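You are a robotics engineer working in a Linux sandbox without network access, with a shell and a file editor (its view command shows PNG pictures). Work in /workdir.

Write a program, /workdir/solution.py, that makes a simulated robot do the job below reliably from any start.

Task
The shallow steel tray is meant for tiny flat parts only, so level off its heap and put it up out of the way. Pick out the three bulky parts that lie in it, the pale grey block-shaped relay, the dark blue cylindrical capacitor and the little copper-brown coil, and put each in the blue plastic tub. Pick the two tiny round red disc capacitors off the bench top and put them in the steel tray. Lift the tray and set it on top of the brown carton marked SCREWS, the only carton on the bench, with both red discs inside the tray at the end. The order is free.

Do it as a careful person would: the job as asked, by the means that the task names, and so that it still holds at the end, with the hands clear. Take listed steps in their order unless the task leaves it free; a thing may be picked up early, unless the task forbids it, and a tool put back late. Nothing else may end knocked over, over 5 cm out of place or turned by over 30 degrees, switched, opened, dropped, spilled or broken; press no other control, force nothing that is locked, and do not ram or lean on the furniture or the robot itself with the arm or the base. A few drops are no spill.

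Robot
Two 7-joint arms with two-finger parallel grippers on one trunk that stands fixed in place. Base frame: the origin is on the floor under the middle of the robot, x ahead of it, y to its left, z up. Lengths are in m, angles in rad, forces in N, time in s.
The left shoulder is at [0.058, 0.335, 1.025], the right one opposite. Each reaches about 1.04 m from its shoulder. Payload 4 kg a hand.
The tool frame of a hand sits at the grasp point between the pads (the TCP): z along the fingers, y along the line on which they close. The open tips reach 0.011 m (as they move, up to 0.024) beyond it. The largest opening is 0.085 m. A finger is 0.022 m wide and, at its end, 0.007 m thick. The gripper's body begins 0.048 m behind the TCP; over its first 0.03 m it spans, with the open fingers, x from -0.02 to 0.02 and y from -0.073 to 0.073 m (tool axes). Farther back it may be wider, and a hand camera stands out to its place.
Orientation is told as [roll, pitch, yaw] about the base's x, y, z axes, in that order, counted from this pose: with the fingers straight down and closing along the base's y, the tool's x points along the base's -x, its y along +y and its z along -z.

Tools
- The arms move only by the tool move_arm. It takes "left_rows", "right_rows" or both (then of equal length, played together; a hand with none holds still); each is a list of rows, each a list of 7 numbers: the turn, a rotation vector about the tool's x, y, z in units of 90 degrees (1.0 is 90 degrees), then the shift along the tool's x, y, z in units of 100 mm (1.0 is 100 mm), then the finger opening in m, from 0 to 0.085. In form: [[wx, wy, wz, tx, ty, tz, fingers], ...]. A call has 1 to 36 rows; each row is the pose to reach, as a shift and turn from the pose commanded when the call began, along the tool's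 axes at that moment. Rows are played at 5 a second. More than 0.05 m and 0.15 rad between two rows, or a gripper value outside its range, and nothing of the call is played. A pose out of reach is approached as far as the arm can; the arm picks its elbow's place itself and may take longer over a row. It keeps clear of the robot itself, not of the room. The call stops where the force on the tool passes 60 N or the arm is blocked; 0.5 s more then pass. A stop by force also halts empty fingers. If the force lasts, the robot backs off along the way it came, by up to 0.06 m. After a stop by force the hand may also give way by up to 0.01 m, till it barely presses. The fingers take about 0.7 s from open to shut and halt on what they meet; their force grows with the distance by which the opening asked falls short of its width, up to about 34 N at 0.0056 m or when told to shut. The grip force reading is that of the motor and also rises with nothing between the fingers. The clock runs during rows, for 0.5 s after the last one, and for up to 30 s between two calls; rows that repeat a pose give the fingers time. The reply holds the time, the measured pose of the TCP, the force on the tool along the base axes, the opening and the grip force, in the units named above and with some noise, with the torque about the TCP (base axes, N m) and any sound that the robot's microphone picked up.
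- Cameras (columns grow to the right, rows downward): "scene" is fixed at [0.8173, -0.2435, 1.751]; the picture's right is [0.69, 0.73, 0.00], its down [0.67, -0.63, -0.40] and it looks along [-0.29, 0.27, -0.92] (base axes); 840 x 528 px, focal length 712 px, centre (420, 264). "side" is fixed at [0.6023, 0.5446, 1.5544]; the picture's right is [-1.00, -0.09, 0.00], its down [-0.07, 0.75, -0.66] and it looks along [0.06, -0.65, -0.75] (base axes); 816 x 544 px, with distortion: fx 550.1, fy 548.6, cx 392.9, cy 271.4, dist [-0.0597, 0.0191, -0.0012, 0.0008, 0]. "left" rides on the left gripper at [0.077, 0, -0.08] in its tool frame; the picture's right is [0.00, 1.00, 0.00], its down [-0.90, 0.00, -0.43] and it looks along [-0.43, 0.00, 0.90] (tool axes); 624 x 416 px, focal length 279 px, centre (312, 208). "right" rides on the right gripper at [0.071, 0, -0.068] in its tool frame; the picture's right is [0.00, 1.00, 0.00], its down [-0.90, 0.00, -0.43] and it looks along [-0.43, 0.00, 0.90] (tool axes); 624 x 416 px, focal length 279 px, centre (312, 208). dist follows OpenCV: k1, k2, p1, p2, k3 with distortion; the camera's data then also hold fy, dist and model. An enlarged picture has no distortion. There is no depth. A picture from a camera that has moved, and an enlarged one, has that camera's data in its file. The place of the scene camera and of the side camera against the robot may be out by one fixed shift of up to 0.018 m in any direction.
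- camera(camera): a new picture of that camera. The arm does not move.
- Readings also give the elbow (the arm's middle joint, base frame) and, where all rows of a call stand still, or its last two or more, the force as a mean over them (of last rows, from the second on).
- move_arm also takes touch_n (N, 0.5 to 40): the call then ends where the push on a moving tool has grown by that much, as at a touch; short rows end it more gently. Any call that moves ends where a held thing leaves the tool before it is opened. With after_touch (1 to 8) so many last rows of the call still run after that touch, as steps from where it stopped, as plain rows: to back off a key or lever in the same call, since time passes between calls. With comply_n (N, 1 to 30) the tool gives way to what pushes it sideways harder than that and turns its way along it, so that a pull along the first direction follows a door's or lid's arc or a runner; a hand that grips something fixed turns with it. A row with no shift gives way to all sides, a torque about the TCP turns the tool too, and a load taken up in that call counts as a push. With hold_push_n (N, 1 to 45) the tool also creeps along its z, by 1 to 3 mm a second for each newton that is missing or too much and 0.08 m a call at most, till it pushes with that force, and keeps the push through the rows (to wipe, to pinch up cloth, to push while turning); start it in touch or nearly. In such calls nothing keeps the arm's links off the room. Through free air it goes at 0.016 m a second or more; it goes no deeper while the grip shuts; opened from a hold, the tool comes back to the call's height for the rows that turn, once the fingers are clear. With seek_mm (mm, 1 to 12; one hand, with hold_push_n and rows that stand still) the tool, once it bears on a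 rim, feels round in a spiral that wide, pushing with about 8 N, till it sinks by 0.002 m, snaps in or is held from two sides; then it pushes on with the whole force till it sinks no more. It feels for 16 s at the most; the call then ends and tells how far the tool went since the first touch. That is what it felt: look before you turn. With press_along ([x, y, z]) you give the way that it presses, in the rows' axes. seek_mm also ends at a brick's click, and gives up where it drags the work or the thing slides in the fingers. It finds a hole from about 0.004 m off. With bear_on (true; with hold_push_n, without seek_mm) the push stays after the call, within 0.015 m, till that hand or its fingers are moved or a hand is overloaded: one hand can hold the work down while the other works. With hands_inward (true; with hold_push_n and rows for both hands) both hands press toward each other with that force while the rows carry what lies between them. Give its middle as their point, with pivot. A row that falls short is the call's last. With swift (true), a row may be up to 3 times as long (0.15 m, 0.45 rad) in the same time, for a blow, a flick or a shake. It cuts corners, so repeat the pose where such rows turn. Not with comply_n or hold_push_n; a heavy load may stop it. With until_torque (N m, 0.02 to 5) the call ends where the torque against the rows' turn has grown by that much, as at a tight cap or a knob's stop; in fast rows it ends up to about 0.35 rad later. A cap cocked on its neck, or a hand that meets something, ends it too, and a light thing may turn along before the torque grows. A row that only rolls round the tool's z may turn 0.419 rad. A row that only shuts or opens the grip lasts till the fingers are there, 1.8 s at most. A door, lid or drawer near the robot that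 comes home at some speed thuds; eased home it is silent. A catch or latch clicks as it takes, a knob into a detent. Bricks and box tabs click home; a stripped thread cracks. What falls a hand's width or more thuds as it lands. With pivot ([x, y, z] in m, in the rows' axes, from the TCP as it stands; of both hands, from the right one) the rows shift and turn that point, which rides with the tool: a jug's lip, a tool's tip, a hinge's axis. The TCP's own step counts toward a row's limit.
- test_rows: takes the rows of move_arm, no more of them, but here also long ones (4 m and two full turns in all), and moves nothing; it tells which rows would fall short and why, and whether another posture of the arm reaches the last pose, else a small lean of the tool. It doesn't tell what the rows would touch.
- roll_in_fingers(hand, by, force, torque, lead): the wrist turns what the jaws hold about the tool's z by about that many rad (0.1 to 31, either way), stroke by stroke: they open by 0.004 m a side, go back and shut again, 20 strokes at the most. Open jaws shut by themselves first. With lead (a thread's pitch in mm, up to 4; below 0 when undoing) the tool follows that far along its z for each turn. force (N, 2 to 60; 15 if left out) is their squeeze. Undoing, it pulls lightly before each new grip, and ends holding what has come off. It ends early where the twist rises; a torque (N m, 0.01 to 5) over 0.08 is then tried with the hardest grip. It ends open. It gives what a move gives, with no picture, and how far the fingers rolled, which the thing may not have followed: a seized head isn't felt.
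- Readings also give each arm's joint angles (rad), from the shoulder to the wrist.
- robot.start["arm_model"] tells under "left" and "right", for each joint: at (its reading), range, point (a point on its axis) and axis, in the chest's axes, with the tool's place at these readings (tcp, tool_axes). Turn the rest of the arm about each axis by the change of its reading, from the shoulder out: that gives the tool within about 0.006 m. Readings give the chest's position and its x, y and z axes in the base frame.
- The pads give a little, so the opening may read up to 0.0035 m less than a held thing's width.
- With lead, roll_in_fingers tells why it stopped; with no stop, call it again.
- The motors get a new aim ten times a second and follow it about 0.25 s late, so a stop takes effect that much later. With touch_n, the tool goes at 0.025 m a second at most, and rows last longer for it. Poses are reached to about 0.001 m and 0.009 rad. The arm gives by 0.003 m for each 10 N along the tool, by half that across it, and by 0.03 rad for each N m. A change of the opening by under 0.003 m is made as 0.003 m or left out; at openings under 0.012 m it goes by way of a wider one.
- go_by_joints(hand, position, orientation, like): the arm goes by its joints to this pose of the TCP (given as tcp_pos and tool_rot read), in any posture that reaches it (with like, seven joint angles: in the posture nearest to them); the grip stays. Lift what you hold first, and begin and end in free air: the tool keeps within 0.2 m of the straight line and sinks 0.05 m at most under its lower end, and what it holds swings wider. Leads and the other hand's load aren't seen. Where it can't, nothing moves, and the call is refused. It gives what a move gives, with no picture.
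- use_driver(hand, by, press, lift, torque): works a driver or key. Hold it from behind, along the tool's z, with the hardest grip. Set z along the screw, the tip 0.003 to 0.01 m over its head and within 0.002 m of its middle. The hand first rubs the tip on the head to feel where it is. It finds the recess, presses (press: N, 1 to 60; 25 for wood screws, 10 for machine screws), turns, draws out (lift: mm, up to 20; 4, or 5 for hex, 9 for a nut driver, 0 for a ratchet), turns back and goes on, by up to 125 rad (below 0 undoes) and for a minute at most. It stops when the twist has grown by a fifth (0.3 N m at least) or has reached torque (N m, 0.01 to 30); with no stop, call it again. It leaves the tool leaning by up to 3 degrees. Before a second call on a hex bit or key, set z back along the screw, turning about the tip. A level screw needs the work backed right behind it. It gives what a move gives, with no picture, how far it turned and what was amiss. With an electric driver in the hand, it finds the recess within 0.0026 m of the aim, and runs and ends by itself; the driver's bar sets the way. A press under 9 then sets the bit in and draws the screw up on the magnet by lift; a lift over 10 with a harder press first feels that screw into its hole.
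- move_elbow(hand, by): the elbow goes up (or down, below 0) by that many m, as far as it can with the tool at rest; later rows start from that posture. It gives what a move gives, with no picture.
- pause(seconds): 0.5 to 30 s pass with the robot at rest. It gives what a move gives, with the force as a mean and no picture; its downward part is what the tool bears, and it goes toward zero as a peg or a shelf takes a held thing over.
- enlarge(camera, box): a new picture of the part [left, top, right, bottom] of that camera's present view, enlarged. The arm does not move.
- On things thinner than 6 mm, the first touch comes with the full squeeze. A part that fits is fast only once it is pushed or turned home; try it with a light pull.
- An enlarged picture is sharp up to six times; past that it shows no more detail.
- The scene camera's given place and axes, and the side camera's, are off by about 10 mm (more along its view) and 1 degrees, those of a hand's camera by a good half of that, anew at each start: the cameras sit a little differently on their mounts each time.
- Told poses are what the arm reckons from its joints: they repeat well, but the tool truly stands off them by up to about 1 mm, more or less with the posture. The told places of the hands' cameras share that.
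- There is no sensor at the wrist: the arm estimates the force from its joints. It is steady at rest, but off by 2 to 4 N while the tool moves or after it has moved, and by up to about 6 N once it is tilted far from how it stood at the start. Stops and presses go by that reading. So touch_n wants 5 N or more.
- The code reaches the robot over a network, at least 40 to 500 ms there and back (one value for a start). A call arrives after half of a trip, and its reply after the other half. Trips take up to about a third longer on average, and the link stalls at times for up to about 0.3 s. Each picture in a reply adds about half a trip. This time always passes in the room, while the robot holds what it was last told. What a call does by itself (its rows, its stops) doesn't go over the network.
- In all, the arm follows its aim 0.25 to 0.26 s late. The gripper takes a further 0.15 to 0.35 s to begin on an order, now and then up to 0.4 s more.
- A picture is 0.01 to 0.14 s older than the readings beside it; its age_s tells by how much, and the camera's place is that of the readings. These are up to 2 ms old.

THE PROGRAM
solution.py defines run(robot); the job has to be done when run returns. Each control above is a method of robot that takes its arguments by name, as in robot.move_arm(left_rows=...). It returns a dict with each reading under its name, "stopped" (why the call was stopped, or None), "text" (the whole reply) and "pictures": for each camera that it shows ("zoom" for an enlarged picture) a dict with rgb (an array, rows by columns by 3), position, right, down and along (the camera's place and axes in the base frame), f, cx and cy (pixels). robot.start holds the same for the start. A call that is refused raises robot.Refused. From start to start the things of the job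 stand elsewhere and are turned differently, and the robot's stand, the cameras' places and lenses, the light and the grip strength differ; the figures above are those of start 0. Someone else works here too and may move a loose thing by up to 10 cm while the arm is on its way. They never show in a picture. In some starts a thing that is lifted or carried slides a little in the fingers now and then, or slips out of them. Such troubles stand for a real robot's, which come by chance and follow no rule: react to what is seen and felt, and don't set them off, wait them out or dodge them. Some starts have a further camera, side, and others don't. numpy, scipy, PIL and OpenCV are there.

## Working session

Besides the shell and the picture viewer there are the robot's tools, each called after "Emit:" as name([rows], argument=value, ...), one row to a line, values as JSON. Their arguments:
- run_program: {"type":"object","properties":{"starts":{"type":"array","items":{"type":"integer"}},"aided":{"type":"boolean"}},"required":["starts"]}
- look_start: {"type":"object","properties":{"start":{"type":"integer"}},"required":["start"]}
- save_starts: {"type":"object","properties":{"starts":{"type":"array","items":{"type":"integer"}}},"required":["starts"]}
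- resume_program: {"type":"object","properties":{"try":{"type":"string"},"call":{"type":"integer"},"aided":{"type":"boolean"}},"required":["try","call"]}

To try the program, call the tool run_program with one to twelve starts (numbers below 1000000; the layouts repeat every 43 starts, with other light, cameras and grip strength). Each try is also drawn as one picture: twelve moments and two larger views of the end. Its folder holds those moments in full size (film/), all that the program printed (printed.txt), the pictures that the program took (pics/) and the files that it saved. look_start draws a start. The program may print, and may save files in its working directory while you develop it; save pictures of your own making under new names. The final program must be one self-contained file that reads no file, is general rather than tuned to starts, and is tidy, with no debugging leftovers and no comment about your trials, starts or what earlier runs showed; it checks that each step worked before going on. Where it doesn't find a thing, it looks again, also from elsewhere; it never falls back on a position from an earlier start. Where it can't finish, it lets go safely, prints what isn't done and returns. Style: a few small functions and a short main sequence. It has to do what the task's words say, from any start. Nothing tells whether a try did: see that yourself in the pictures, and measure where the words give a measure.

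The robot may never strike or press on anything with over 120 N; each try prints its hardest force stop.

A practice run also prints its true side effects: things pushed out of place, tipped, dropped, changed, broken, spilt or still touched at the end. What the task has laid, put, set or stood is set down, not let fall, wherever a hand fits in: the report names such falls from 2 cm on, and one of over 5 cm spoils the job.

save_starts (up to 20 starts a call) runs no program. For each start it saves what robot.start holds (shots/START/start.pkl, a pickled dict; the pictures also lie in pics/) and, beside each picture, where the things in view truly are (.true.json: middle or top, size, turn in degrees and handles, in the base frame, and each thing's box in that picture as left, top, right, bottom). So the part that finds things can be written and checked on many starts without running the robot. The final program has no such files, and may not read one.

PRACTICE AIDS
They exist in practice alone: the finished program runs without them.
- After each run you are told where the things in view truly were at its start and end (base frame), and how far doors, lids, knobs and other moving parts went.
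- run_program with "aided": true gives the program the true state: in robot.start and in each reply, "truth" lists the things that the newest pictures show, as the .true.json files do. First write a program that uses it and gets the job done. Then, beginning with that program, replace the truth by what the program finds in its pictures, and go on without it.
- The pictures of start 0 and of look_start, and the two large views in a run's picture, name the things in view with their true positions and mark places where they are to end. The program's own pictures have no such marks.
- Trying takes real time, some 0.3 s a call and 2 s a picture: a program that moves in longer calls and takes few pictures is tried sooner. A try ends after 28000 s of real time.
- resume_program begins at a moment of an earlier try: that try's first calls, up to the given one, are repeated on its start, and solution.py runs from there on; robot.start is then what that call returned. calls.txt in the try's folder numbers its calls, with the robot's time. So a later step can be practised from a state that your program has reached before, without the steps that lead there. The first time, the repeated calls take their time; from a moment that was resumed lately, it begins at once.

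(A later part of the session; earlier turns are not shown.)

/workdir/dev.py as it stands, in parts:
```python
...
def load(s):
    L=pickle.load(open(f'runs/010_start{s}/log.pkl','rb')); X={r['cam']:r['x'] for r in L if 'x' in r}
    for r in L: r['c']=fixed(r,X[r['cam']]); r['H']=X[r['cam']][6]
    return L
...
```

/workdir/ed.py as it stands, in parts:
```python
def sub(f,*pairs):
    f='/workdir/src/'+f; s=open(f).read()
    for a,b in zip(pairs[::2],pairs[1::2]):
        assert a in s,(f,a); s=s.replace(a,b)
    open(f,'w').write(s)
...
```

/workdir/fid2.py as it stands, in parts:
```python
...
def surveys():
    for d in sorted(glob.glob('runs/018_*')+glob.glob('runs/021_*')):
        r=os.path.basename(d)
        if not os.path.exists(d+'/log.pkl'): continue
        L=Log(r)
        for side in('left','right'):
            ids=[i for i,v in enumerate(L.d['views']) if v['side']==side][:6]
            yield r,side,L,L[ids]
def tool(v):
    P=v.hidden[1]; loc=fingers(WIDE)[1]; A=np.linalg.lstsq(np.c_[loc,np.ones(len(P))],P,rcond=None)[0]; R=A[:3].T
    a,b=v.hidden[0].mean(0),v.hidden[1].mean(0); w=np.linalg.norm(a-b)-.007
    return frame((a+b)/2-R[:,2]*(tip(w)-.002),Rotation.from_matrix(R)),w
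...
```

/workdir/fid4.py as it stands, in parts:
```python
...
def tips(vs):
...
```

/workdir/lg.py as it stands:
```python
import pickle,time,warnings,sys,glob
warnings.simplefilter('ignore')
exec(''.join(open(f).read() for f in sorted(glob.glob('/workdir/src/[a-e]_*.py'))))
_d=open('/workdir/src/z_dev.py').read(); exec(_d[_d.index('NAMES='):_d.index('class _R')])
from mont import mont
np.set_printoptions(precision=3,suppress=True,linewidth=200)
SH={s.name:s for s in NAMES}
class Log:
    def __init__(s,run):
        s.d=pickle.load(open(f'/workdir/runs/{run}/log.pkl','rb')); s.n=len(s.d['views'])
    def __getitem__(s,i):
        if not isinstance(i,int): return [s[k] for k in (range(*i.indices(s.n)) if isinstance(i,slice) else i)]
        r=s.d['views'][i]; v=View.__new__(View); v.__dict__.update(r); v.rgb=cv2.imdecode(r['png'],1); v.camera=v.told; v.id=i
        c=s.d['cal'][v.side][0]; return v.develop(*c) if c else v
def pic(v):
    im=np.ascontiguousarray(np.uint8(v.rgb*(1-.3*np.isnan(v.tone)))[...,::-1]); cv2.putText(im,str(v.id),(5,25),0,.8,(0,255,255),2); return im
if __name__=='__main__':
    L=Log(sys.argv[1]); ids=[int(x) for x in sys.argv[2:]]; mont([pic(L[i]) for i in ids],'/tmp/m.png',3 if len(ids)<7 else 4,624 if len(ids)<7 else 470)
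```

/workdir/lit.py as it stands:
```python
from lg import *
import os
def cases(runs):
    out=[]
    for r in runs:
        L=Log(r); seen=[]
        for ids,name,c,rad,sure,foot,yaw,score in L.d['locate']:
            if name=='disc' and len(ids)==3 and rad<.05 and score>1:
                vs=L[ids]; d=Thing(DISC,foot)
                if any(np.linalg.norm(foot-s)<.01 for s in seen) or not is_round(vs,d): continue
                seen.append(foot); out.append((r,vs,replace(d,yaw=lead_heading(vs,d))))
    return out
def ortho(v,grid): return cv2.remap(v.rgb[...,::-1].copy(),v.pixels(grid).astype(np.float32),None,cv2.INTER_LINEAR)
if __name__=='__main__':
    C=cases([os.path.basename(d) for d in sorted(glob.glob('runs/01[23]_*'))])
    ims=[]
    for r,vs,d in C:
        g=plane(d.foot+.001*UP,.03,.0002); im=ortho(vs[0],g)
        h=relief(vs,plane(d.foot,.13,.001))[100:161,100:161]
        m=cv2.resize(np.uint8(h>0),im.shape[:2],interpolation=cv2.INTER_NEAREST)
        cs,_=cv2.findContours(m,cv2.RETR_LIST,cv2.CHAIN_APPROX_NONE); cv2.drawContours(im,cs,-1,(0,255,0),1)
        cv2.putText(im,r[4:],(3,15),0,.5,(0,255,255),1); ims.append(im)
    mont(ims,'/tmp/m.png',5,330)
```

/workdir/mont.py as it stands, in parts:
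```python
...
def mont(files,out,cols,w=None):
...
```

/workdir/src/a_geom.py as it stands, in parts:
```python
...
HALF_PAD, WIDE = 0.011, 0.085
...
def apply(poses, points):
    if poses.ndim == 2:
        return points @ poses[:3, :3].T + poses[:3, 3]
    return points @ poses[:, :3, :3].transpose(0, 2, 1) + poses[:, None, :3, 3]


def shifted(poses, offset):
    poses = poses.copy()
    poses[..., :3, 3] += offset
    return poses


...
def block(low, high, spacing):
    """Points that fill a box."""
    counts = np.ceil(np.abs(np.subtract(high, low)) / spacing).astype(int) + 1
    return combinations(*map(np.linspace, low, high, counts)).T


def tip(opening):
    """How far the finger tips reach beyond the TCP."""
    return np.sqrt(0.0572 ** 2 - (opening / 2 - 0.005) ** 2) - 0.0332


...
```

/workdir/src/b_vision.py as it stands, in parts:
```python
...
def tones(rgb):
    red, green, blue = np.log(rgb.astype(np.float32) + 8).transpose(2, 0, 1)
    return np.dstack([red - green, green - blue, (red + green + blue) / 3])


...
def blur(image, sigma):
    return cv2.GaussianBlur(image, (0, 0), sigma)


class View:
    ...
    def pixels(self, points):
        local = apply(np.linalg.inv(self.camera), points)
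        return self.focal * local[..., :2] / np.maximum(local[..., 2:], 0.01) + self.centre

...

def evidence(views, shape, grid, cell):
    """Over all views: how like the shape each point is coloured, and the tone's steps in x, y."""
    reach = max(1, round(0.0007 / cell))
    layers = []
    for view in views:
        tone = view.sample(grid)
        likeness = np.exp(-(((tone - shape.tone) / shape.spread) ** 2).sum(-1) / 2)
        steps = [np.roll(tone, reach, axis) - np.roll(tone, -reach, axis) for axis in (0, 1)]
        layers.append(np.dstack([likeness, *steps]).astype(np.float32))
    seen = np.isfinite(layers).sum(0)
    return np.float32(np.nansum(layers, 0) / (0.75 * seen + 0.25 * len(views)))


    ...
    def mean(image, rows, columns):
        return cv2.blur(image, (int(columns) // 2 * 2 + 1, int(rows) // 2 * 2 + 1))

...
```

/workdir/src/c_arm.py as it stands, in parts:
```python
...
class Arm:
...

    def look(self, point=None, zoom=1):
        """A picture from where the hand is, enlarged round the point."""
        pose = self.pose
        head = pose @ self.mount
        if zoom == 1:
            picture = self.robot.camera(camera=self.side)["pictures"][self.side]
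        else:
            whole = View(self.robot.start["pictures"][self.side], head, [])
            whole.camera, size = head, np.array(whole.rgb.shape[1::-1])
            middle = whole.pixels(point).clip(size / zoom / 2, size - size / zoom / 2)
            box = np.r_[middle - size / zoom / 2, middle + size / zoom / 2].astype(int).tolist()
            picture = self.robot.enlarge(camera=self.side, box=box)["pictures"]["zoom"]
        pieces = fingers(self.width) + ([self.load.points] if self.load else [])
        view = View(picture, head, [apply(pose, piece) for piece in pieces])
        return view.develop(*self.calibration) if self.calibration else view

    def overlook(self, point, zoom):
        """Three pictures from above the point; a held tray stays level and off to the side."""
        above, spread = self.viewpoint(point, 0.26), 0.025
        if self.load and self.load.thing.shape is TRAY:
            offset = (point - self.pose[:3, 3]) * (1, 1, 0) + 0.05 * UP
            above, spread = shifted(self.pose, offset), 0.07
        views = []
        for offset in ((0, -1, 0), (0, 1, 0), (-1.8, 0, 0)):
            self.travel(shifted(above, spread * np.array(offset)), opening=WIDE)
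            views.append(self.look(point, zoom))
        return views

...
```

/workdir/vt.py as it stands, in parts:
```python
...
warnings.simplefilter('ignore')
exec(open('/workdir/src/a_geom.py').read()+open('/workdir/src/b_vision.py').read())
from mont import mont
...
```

```bash
cd /workdir && cat lit3.py; cat x19.py | head -80; cat xs.py
```

```text
from lit import *
import lg
S={}; _c=lg.cheapest
def ch(*a):
    o=_c(*a); S["c"]=o[0]; S["m"]=min(S.get("m",99),o[0]); return o
lg.cheapest=ch
def boxes(truth,d):
    o={}
    for t in truth:
        if 'size' in t and 'yaw' in t and 'foot_top_z' in t and max(t['size'])<.035 and 0.0055<np.hypot(*(t['centre']-d.foot)[:2])<.06: o[tuple(t['centre'])]=t
    return list(o.values())
def clearance(pts,t):
    a=np.radians(t['yaw']); p=(pts-t['centre'])@Rotation.from_euler('z',a).as_matrix()
    return np.linalg.norm((abs(p)-np.array(t['size'])/2).clip(0),axis=1).min()
class A(Arm):
    def __init__(s,side='left'): s.sign=1 if side=='left' else -1; s.shoulder=np.array([.058,.335*s.sign,1.025])
def show(C,only=None):
  ims=[]
  for r,vs,d in C:
    t0=time.time(); T=Terrain(d.foot,[],vs,d); p,g=plan_pick(A(),T,d,[]); c=S.pop("m"); t0=time.time()-t0
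    G=plane(d.foot+.001*UP,.03,.0002); im=ortho(vs[0],G)
    for lay,col in ((3,(0,255,0)),(22,(255,255,0))):
        m=cv2.resize(np.uint8(T.crowding[lay]>3)[100:161,100:161],(305,305),interpolation=cv2.INTER_NEAREST)[2:-2,2:-2]
        cs,_=cv2.findContours(m,cv2.RETR_LIST,cv2.CHAIN_APPROX_NONE); cv2.drawContours(im,cs,-1,col,1)
    if p is None: print(r,'NO PLAN'); continue
    pts=apply(p,np.vstack([gripper(g.width+g.slack),*fingers(g.width)[:4]]))
    for q in pts[pts[:,2]<d.foot[2]+.0065]:
        cv2.circle(im,tuple(int(x) for x in ((q-d.foot)[1::-1]/.0002+150)),1,(0,0,255) if q[2]<d.foot[2]+.003 else (255,0,0),-1)
    dense=np.vstack([block((-.011,g.width/2,tip(g.width)),(.011,(g.width+g.slack)/2+.007,tip(g.width)-.012),.0005)*(1,s,1) for s in(1,-1)]+[gripper(g.width+g.slack)])
    dense=apply(p,dense); dense[:,2]+=.76-d.foot[2]
    cl=sorted((clearance(dense,t),t['name']) for t in boxes([t for v in vs for t in v.truth],d))
    h,l,_=Rotation.from_matrix(p[:3,:3]*(1,-1,-1)).as_euler('ZYX',degrees=True)
    txt='%s c%.2f l%.0f w%.0f+%.0f'%(r[4:],c,-l,g.width*1e3,g.slack*1e3); t2='%.1f %s'%(cl[0][0]*1e3,cl[0][1]) if cl else ''
    if only and c<only and not (cl and cl[0][0]<.003): continue
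    print(txt,t2,'%.1fs'%t0)
    cv2.putText(im,txt,(3,15),0,.5,(0,255,255),1);cv2.putText(im,t2,(3,295),0,.5,(0,255,255),1); ims.append(im)
  mont(ims,'/tmp/m.png',6,301)
if __name__=='__main__':
    show(cases([os.path.basename(d) for a in sys.argv[2:] for d in sorted(glob.glob('runs/%s*'%a))]),float(sys.argv[1]))

def lab(robot,tests,home=(.716,.316),last=(.712,.323)):
    warnings.simplefilter("ignore")
    arm=Arm(robot,'left'); f=open('out.txt','w'); arm.calibrate()
    home=np.r_[home,arm.bench]; S={'last':np.r_[last,arm.bench],'T':None}
    cam=robot.enlarge
    class R:
        def __getattr__(s,k): return getattr(robot,k)
        def enlarge(s,**k):
            o=cam(**k); S['T']=[t for t in o.get('truth',[]) if t['name']=='disc capacitor' and t['size'][0]>.0165 and np.hypot(*(t['centre']-S['last'])[:2])<.06]; return o
    arm.robot=R()
    def disc(again=False):
        for k in range(3):
            if k or again: arm.travel(arm.viewpoint(S['last'],.22),.06,WIDE)
            v=[arm.look(S['last'],3 if k<2 else 1.5)]
            d=locate(v,DISC,S['last'],.02+.02*k,sure=.8)
            if d and S['T']: break
        S['last']=d.foot
        return replace(d,yaw=np.radians(S['T'][0]['yaw'])),S['T'][0]['tilt']
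    d,_=disc(True)
    for n,(kind,lean,along,up,op,sq,*more) in enumerate(tests):
        more=more[0] if more else {}
        grip=replace(GRIPS[DISC][-1 if kind=='len' else 2],squeeze=max(sq,.006 if kind=='side' else .012))
        L=np.radians(lean)
        def poses(d):
            P=[]
            for fl in (0,np.pi):
                p=frame(apply(d.pose,np.r_[grip.spot,0]),attitude(d.yaw+grip.heading+fl+np.radians(more.get('skew',0)),L))
                u=p[:3,0]*(1,1,0); u/=np.linalg.norm(u)
                p=shifted(p,HALF_PAD*p[:3,0]-along*.001*u); pts=apply(p,gripper(op))
                p=backed(p,(pts[:,2].min()-arm.bench)/p[2,2])
                if arm.reaches(p): P.append((abs(wrap(d.yaw+grip.heading+fl)),fl,p))
            return min(P,key=lambda p:p[0]) if P else None
        if not poses(d): print(n,kind,lean,'no reach',file=f,flush=True); continue
        _,fl,p=poses(d)
        arm.travel(backed(p,.045),.06,op); d,tilt0=disc(); 
        if not poses(d): continue
        _,fl,p=poses(d)
        t=arm.touch_down(p); z0=arm.pose[2,3]
        if more.get('back'): arm.go(backed(arm.pose,.001))
        arm.go(shifted(p,(z0+up*.001-p[2,3])/p[2,2]*p[:3,2]) if more.get('abs',1) else backed(arm.pose,up*.001))
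        z1=arm.pose[2,3]; F1=arm.reading['left_force'][2]; e=(np.linalg.inv(p)@arm.pose)[:2,3]*1000
        if more.get('pre'): arm.set_fingers(more['pre'])
        if more.get('push'):
            arm.opening=sq; arm.go(arm.pose,rest=4,hold_push_n=more['push'])
        else: arm.set_fingers(sq)
        w=arm.width; g=arm.reading['left_grip_force']; z2=arm.pose[2,3]; F2=arm.reading['left_force'][2]
        ok=arm.holds(grip); res='miss'; w2=g2=0
        if ok:
            q=arm.pose; arm.load=Load(d,grip,q); res='lift'
            arm.go(shifted(q,.012*UP),step=.005)
            if arm.load:
                res='shake'; arm.go(shifted(q,(-.06,0,.012)),shifted(q,(0,0,.012)),step=.03)
            nxt=tests[min(n+1,len(tests)-1)]; want=(np.pi/2 if nxt[0]=='len' else 0)
            turn=wrap(want-d.yaw,np.pi); 
            q2=frame(home,Rotation.from_euler('z',turn))@frame(-d.foot,Rotation.identity())@q
            if not arm.reaches(q2): q2=shifted(q,home-d.foot); turn=0
            if arm.load: arm.go(shifted(q2,.012*UP),step=.02)
            if arm.load:
                res='OK'; w2=arm.width; g2=arm.reading['left_grip_force']; arm.go(shifted(q2,.0005*UP),step=.003); S['last']=home
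            else: S['last']=np.r_[arm.left_at[:2],arm.bench]
        arm.load=None; arm.set_fingers(op); arm.go(backed(arm.pose,.045),step=.02)
        if res=='OK': d2,tilt=replace(d,foot=home,yaw=d.yaw+turn),tilt0
        else: d2,tilt=disc()
        print(n,kind,'lean',lean,'along %.1f up %.1f open %.1f sq %.1f'%(along,up,op*1000,sq*1000),more or '','fl%d t%d| touch %.1f z %.1f %.1f F %.0f %.0f w %.1f f%.0f'%(fl>0,tilt0,t*1000,(z1-z0)*1000,(z2-z0)*1000,F1,F2,w*1000,g),res,'%.1f f%.0f'%(w2*1000,g2),'e',e.round(1),'' if res=='OK' else 'moved %.1f turned %.0f tilt %s'%(np.linalg.norm(d2.foot-d.foot)*1000,np.degrees(wrap(d2.yaw-d.yaw)),tilt),file=f,flush=True); d=d2
    print(' '*2500)
import sys,glob,re,collections
R=collections.defaultdict(list)
for f in sorted(glob.glob(f'runs/{sys.argv[1]}_*/out.txt')):
    for l in open(f):
        m=re.match(r'\d+ (\w+) lean (\d+) along (\S+) up (\S+) open (\S+) sq (\S+) (.*?) ?fl(\d) t(\d+)\|.* w (\S+) f(\d+) (\w+) (\S+) f(\d+) e \[ ?(\S+)(.*)',l)
        if not m: continue
        k=(m[1],int(m[2]),float(m[3]),m[4],m[6],m[7].strip()); mv=re.search(r'moved (\S+)',m[16])
        R[k].append('%-30s'%f"{m[12]} w{m[10]} f{m[11]} e{m[15]} fl{m[8]}{'F' if int(m[9])>90 else ''}{' mv%.0f'%float(mv[1]) if mv else ''}")
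for k in sorted(R): print('%-40s'%' '.join(map(str,k)),*R[k])
```

```bash
cd /workdir && time python3 lit3.py 1.0 013 018 021
```

```text
Traceback (most recent call last):
  File "/workdir/lit3.py", line 39, in <module>
    show(cases([os.path.basename(d) for a in sys.argv[2:] for d in sorted(glob.glob('runs/%s*'%a))]),float(sys.argv[1]))
         ~~~~~^^^^^^^^^^^^^^^^^^^^^^^^^^^^^^^^^^^^^^^^^^^^^^^^^^^^^^^^^^^^^^^^^^^^^^^^^^^^^^^^^^^^^^
  File "/workdir/lit.py", line 6, in cases
    L=Log(r); seen=[]
  File "/workdir/lg.py", line 10, in __init__
    s.d=pickle.load(open(f'/workdir/runs/{run}/log.pkl','rb')); s.n=len(s.d['views'])
                    ~~~~^^^^^^^^^^^^^^^^^^^^^^^^^^^^^^^^^^^^^
FileNotFoundError: [Errno 2] No such file or directory: '/workdir/runs/021_start48/log.pkl'

real	0m3.030s
user	0m2.570s
sys	0m0.553s
```

```bash
cd /workdir && cat lit.py | head -20; sed -i "s/sorted(glob.glob('runs\/%s\*'%a))\]/sorted(glob.glob('runs\/%s*'%a)) if __import__('os').path.exists(d+'\/log.pkl')]/" lit3.py; time python3 lit3.py 1.0 013 018 021
```

```text
from lg import *
import os
def cases(runs):
    out=[]
    for r in runs:
        L=Log(r); seen=[]
        for ids,name,c,rad,sure,foot,yaw,score in L.d['locate']:
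            if name=='disc' and len(ids)==3 and rad<.05 and score>1:
                vs=L[ids]; d=Thing(DISC,foot)
                if any(np.linalg.norm(foot-s)<.01 for s in seen) or not is_round(vs,d): continue
                seen.append(foot); out.append((r,vs,replace(d,yaw=lead_heading(vs,d))))
    return out
def ortho(v,grid): return cv2.remap(v.rgb[...,::-1].copy(),v.pixels(grid).astype(np.float32),None,cv2.INTER_LINEAR)
if __name__=='__main__':
    C=cases([os.path.basename(d) for d in sorted(glob.glob('runs/01[23]_*'))])
    ims=[]
    for r,vs,d in C:
        g=plane(d.foot+.001*UP,.03,.0002); im=ortho(vs[0],g)
        h=relief(vs,plane(d.foot,.13,.001))[100:161,100:161]
        m=cv2.resize(np.uint8(h>0),im.shape[:2],interpolation=cv2.INTER_NEAREST)
start20 c3.48 l42 w9+4 2.1 resistor 0.5s
start3 c2.44 l30 w9+4 1.8 rosin crumb 0.5s
start10 c0.51 l-8 w9+6 2.3 diode 0.5s
start15 c0.60 l17 w16+8 0.0 disc capacitor 0.5s
start20 c2.90 l18 w9+6 4.8 screw 0.5s
start20 c0.31 l5 w9+6 2.4 screw 0.6s
start20 c2.83 l42 w9+6 2.4 resistor 0.5s
start26 c2.00 l30 w9+6 6.9 screw 0.6s
start26 c1.14 l37 w9+6  0.5s
start27 c2.68 l20 w16+8 2.4 screw 0.6s
start3 c3.11 l30 w9+4 1.7 rosin crumb 0.6s
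start30 c0.61 l17 w16+8 3.0 diode 0.6s
start36 c0.68 l17 w16+8 2.6 screw 0.5s
start47 c4.50 l17 w9+6 1.0 long screw 0.6s
start47 c1.89 l17 w16+8 0.8 rosin crumb 0.6s
start63 c1.19 l25 w9+4 24.2 screw 0.6s
start63 c16.86 l27 w16+8  0.6s
start66 c1.99 l18 w16+4  0.5s
start66 c1.59 l40 w9+6  0.6s
start66 c5.10 l17 w16+8 0.0 screw 0.5s
start72 c0.06 l27 w9+6 0.0 disc capacitor 0.5s
start74 c1.17 l45 w9+6 10.7 screw 0.5s
start80 c0.52 l42 w9+6 2.7 screw 0.5s
real	0m38.100s
user	0m37.824s
sys	0m1.004s
```

View /tmp/m.png

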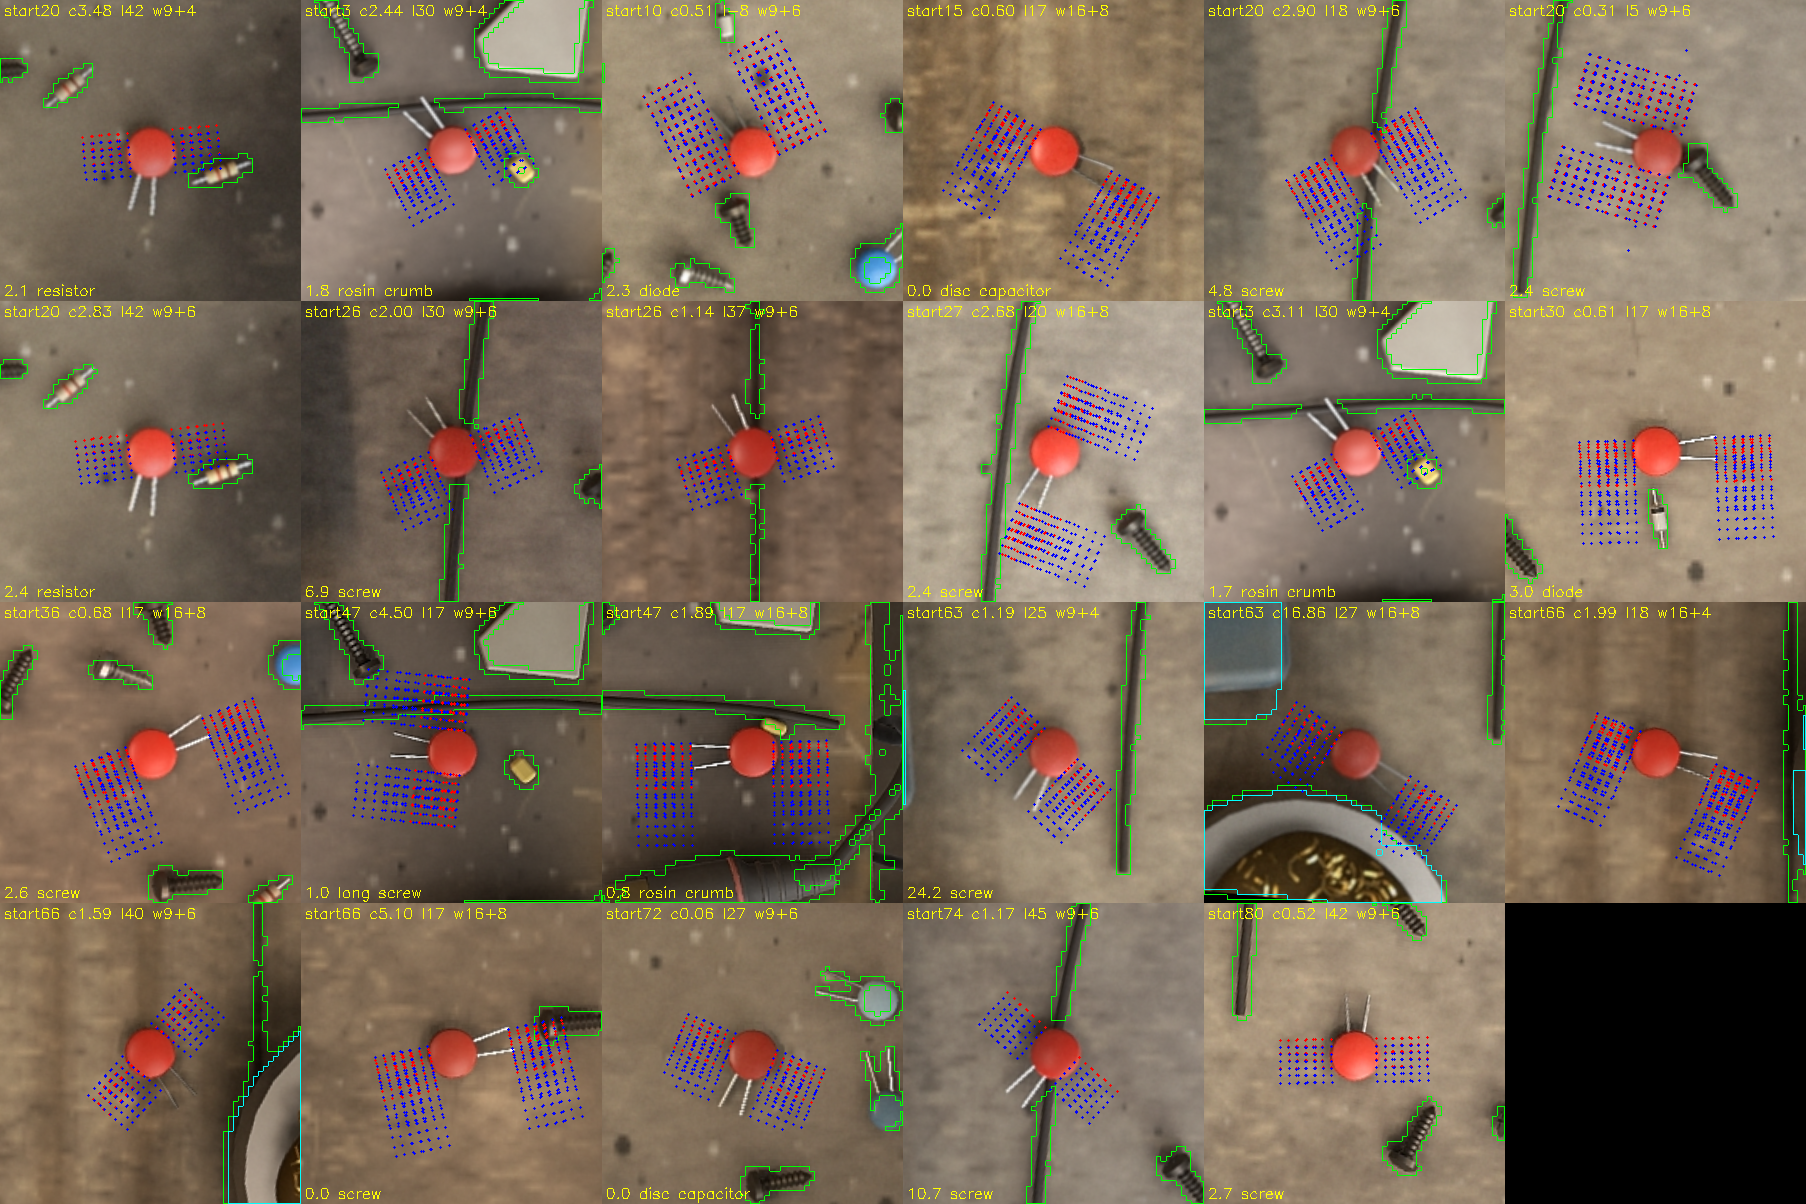

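```bash
cd /workdir && cat ed.py
cat > fid8.py <<'E'
from fid2 import *
def finger_offset(view, tool, opening):
    """How far from their reckoned place the picture shows the grey faces of the two finger tips."""
    edges = np.sqrt(np.linalg.norm(np.gradient(blur(tones(view.rgb), 1.5), axis=(0, 1)), axis=(0, 3)))
    shifts = block((-0.003, -0.003, 0), (0.003, 0.003, 0), 0.0001) @ tool[:3, :3].T

    def strength(*corners):
        points = block(*corners, 0.0007) + (HALF_PAD, opening / 2, tip(opening) - 0.003)
        points = apply(tool, np.vstack([points, points * (1, -1, 1)])) + shifts[:, None]
        return cv2.remap(edges, np.float32(view.pixels(points)), None, cv2.INTER_LINEAR).mean(1)

    sides = sum(strength((0, y, -.001), (0, y, -.006)) for y in (.0018, .0067))
    end, face = strength((0, .0005, 0), (0, .006, 0)), strength((0, .003, -.001), (0, .0055, -.005))
    sc=sides + 2 * end - 3 * face
    return shifts[sc.argmax()]
if __name__=='__main__':
  ims=[]
  for r,side,L,vs in surveys():
    if side!='left': continue
    ids=[i[0] for i,name,c,rad,*_ in L.d['locate'] if name=='disc' and len(i)==1 and L.d['views'][i[0]]['side']=='left'][:3]
    s=r
    for i in ids:
        v=L[i]; T,w=tool(v); o=finger_offset(v,T,w); s+=' %s'%((o@T[:3,:3])[:2]*1000).round(1)
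        v.camera=shifted(v.camera,-o)
        y,z=np.meshgrid(np.arange(-.022,.022,.0001),tip(w)+np.arange(.003,-.012,-.0001))
        im=cv2.remap(v.rgb[...,::-1].copy(),v.pixels(apply(T,np.stack([.011+0*y,y,z],-1))).astype(np.float32),None,cv2.INTER_LINEAR)
        for q in(w/2+.0018,w/2+.0067):
            for sg in(-1,1): cv2.drawMarker(im,(int(220+sg*q/.0001),60),(0,255,0),cv2.MARKER_CROSS,14,1)
        ims.append(im)
    print(s)
  mont(ims[:48],'/tmp/m.png',4,440)
E
python3 fid8.py
```

```text
def sub(f,*pairs):
    f='/workdir/src/'+f; s=open(f).read()
    for a,b in zip(pairs[::2],pairs[1::2]):
        assert a in s,(f,a); s=s.replace(a,b)
    open(f,'w').write(s)
def cut(f,a,b,new):
    f='/workdir/src/'+f; s=open(f).read(); i=s.index(a); j=s.index(b,i) if b else len(s); open(f,'w').write(s[:i]+new+s[j:])
018_start10 [-0.4 -0.2] [-0.4 -0.1] [-0.6  0.4]
018_start15 [-0.6  0.8] [-0.3  0.6]
018_start20 [-1.   0.7] [-0.7  0.7] [-0.7  0.9]
018_start26 [-1.   0.2] [-0.8  0.7]
018_start27 [ 1.5 -0.4] [0.7 0.6] [0.6 0.4]
018_start3 [ 0.9 -0.2] [0.4 0.5] [0.5 0.3]
018_start30 [0. 0.] [-0.2  0.1]
018_start36 [ 0.5 -0.3] [0.6 0. ]
021_start45 [-0.5  0.1] [-0.7  0.3]
021_start47 [ 0.1 -0.9] [-1.   0.1] [0.  0.2]
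021_start49 [0.6 0. ] [0.4 0.7]
021_start59 [0.6 0.6]
021_start63 [ 0.3 -1. ] [-0.4 -0.2] [-0.2 -0.7]
021_start66 [-0.4  0.3] [-0.9  0.1] [-0.8 -0.1]
021_start72 [-1.  -0.2] [-1.3  0.3] [-1.1  0.1]
021_start74 [ 0.4 -0.4] [-0.1 -0.2]
021_start80 [-0.3 -0.1] [-0.4  0.2] [-0.5  0.5]
021_start82 [0.4 0.1] [ 1. -0.] [0.3 1.3]
021_start84 [ 1.2 -0.2] [ 1.3 -0. ] [ 0.5 -0.7]
```

View /tmp/m.png

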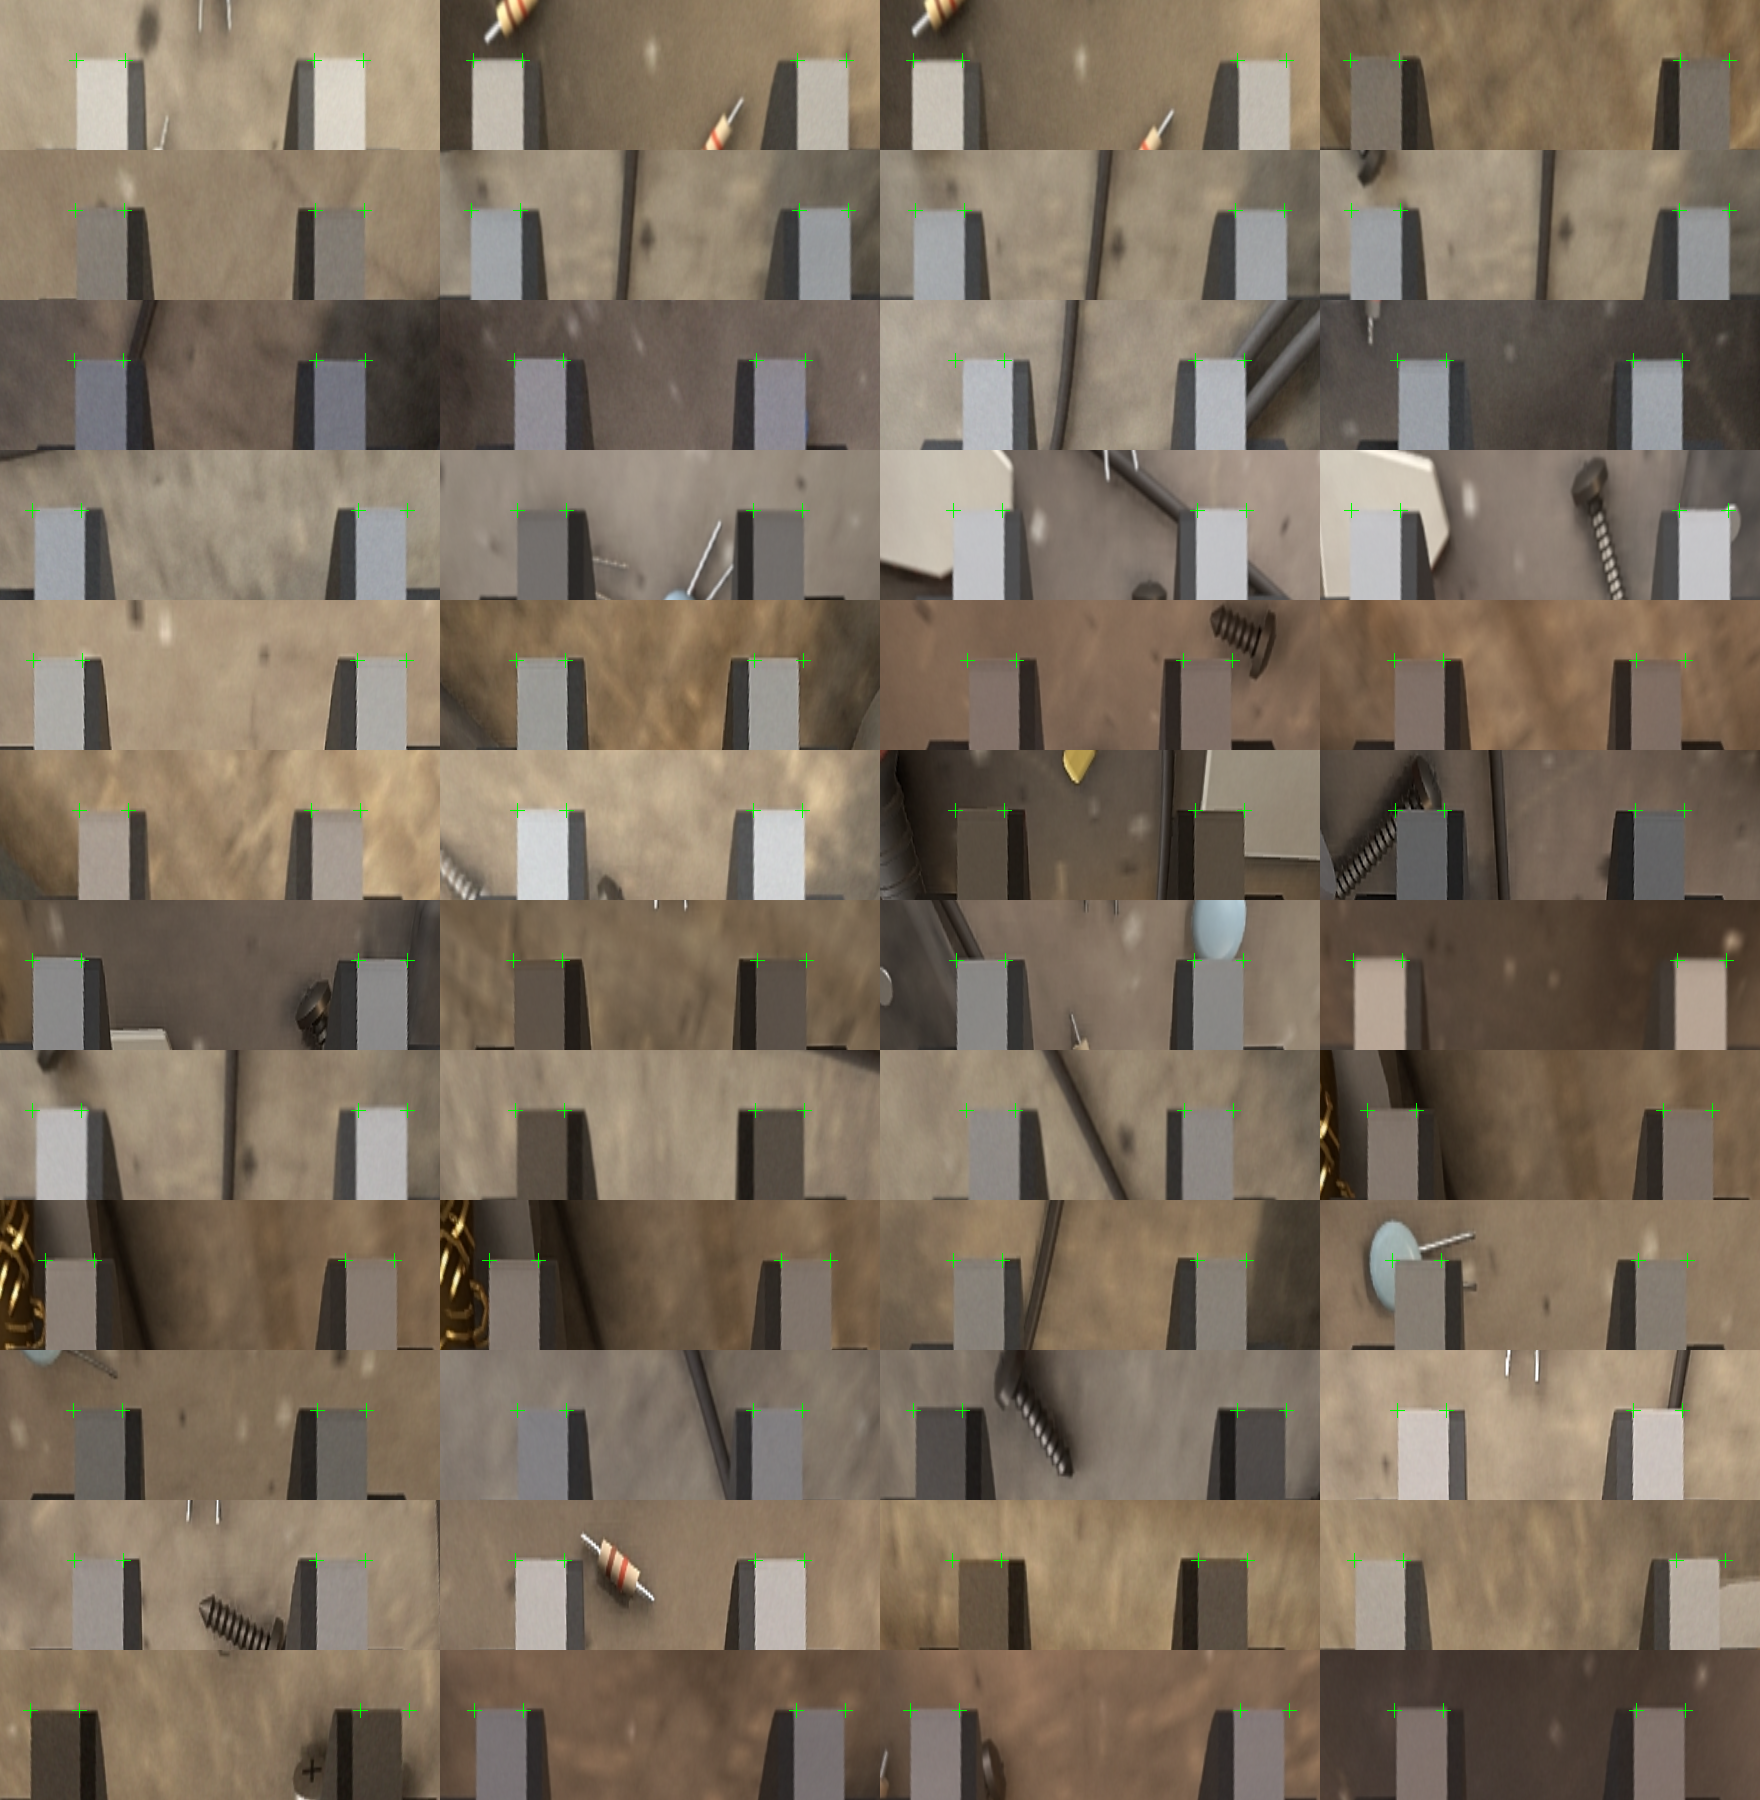

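```bash
cd /workdir && python3 - <<'E'
from ed import *
sub('b_vision.py','''def evidence(views''','''def finger_offset(view, tool, opening):
    """How far from their reckoned place the picture shows the plain faces of the two finger tips."""
    edges = np.linalg.norm(np.gradient(blur(tones(view.rgb), 1.5), axis=(0, 1)), axis=(0, 3)) ** 0.5
    offsets = block((-0.003, -0.003, 0), (0.003, 0.003, 0), 0.0001) @ tool[:3, :3].T

    def strength(*corners):
        points = block(*corners, 0.0007) + (HALF_PAD, opening / 2, tip(opening) - 0.003)
        points = apply(tool, np.vstack([points, points * (1, -1, 1)])) + offsets[:, None]
        return cv2.remap(edges, np.float32(view.pixels(points)), None, cv2.INTER_LINEAR).mean(1)

    sides = sum(strength((0, y, -.001), (0, y, -.006)) for y in (.0018, .0067))
    end, face = strength((0, .0005, 0), (0, .006, 0)), strength((0, .003, -.001), (0, .0055, -.005))
    return offsets[(sides + 2 * end - 3 * face).argmax()]


def evidence(views''')
sub('c_arm.py','''    def look(self, point=None, zoom=1):
        """A picture from where the hand is, enlarged round the point."""''','''    def look(self, point=None, zoom=1, masked=True):
        """A picture from where the hand is, enlarged round the point."""''',
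'''[apply(pose, piece) for piece in pieces])''','''[apply(pose, piece) for piece in pieces if masked])''',
'''    def overlook(self''','''    def look_past_fingers(self, point, zoom):
        """A picture for exact aiming: its camera is placed by the finger tips that it shows."""
        view = self.look(point, zoom, masked=False)
        view.camera = shifted(view.camera, -finger_offset(view, self.pose, self.width))
        return view

    def overlook(self''')
E
ls runs/020_start3 runs/020_start3/film | head -30; ls runs/020_start3/pics | head -20; du -sh runs; df -h /workdir | tail -1
python3 - <<'E'
import json,glob,numpy as np
for k in range(43):
    T={}
    for f in glob.glob(f'/workdir/shots/{k}/pics/*.true.json')+glob.glob(f'/workdir/shots/{k}/*.true.json'):
        j=json.load(open(f)); j=j if isinstance(j,list) else j.get('things',j)
        for t in j:
            if 'centre' in t: T[tuple(t['centre'])]=t
    D=[t for t in T.values() if t['name']=='disc capacitor' and t['size'][0]>.0165]
    s=''
    for d in D:
        g=min((np.hypot(*(np.array(t['centre'])-d['centre'])[:2])-max(t.get('size',[0,0])[:2])/2,t['name']) for t in T.values() if t is not d and t['centre'][2]>.75)
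        s+=' (%.3f %.3f y%.0f) %.0f %s;'%(*d['centre'][:2],d['yaw'],g[0]*1000,g[1])
    print(k,s)
E
```

```text
runs/020_start3:
calls.txt
film
film.png
out.txt
pics
printed.txt
solution.py

runs/020_start3/film:
00_0s.png
01_41s.png
02_79s.png
03_129s.png
04_185s.png
05_258s.png
06_355s.png
07_493s.png
08_642s.png
09_793s.png
10_928s.png
11_1048s.png
000_left.json
000_left.png
000_right.json
000_right.png
000_scene.json
000_scene.png
000_side.json
000_side.png
002_left.json
002_left.png
005_left.json
005_left.png
007_left.json
007_left.png
010_left.json
010_left.png
012_left.json
012_left.png
015_left.json
015_left.png
3.2G	runs
/dev/vda        252G  5.0G   77G   7% /
0  (0.830 0.262 y-148) 149 disc capacitor; (0.673 0.258 y-87) 76 heat sink;
1  (0.863 0.267 y-160) 135 disc capacitor; (0.881 0.125 y95) 135 disc capacitor;
2  (0.806 0.315 y18) 116 AV line tester; (0.704 0.132 y133) 17 AV line tester;
3  (0.670 0.409 y-139) 6 soldering iron; (0.714 0.320 y-70) 36 soldering iron;
4  (0.827 0.256 y-12) 150 soldering iron; (0.672 0.357 y-100) 6 soldering iron;
5  (0.801 0.384 y-93) 122 soldering iron;
6  (0.724 0.123 y112) 29 parts tray; (0.690 0.415 y-127) 96 extension board;
7  (0.807 0.239 y-168) 88 disc capacitor; (0.807 0.335 y-99) 88 disc capacitor;
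8  (0.672 0.041 y-149) 5 AV line tester; (0.781 0.333 y100) 199 AV line tester;
9  (0.719 0.037 y-152) 19 AV line tester; (0.795 0.330 y173) 199 extension board;
10  (0.837 0.324 y-102) 93 disc capacitor; (0.740 0.293 y-147) 93 disc capacitor;
11  (0.879 0.127 y-153) 117 disc capacitor; (0.789 0.215 y-94) 117 disc capacitor;
12  (0.671 0.087 y-21) 9 AV line tester; (0.802 0.368 y-145) 195 AV line tester;
13  (0.678 0.252 y-79) 47 AV line tester; (0.795 0.300 y65) 118 disc capacitor;
14  (0.797 0.245 y-109) 100 disc capacitor; (0.699 0.292 y-129) 99 heat sink;
15  (0.738 0.278 y-53) 88 heat sink; (0.793 0.080 y63) 45 parts tray;
16  (0.816 0.335 y-90) 63 disc capacitor; (0.798 0.404 y100) 63 disc capacitor;
17  (0.682 0.266 y-15) 86 iron rest; (0.736 0.407 y-77) 142 extension board;
18  (0.783 0.373 y-31) 61 disc capacitor; (0.774 0.442 y38) 61 disc capacitor;
19  (0.766 0.129 y104) 34 AV line tester; (0.705 0.304 y-136) 78 screw;
20  (0.780 0.278 y91) 132 iron rest; (0.880 0.379 y-11) 134 disc capacitor;
21  (0.783 0.451 y-158) 187 extension board; (0.767 0.183 y-154) 34 AV line tester;
22  (0.728 0.261 y61) 52 soldering iron; (0.775 0.192 y-51) 75 disc capacitor;
23  (0.865 0.327 y103) 137 disc capacitor; (0.829 0.186 y74) 111 parts tray;
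24  (0.771 0.361 y117) 153 disc capacitor; (0.742 0.202 y148) 145 heat sink;
25  (0.774 0.347 y6) 178 extension board; (0.809 0.073 y-55) 120 parts tray;
26  (0.844 0.323 y143) 120 disc capacitor; (0.760 0.226 y-144) 27 AV line tester;
27  (0.784 0.368 y91) 189 extension board; (0.684 0.181 y-20) 96 heat sink;
28  (0.780 0.352 y-162) 94 disc capacitor; (0.717 0.271 y78) 85 soldering iron;
29  (0.764 0.321 y-23) 80 disc capacitor; (0.746 0.234 y12) 80 disc capacitor;
30  (0.630 0.131 y34) 11 iron rest; (0.704 0.343 y93) 104 heat sink;
31  (0.763 0.197 y-167) 57 disc capacitor; (0.700 0.180 y-43) 57 disc capacitor;
32  (0.672 0.311 y-115) 56 AV line tester; (0.740 0.294 y-167) 57 AV line tester;
33  (0.651 0.034 y121) 28 iron rest; (0.719 0.271 y169) 124 heat sink;
34  (0.835 0.307 y-56) 44 disc capacitor; (0.809 0.261 y-166) 44 disc capacitor;
35  (0.769 0.031 y15) 34 parts tray; (0.822 0.069 y-171) 57 disc capacitor;
36  (0.845 0.106 y-33) 68 AV line tester; (0.832 0.294 y117) 121 AV line tester;
37  (0.824 0.279 y80) 100 disc capacitor; (0.749 0.201 y176) 67 AV line tester;
38  (0.647 0.117 y-25) 19 parts tray; (0.794 0.353 y-15) 136 AV line tester;
39  (0.771 0.293 y158) 117 soldering iron; (0.787 0.159 y-91) 95 parts tray;
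40  (0.763 0.374 y180) 89 disc capacitor; (0.787 0.279 y-89) 89 disc capacitor;
41  (0.877 0.307 y99) 129 disc capacitor; (0.842 0.440 y-58) 129 disc capacitor;
42  (0.780 0.375 y107) 185 extension board; (0.657 0.078 y-146) 21 AV line tester;
```

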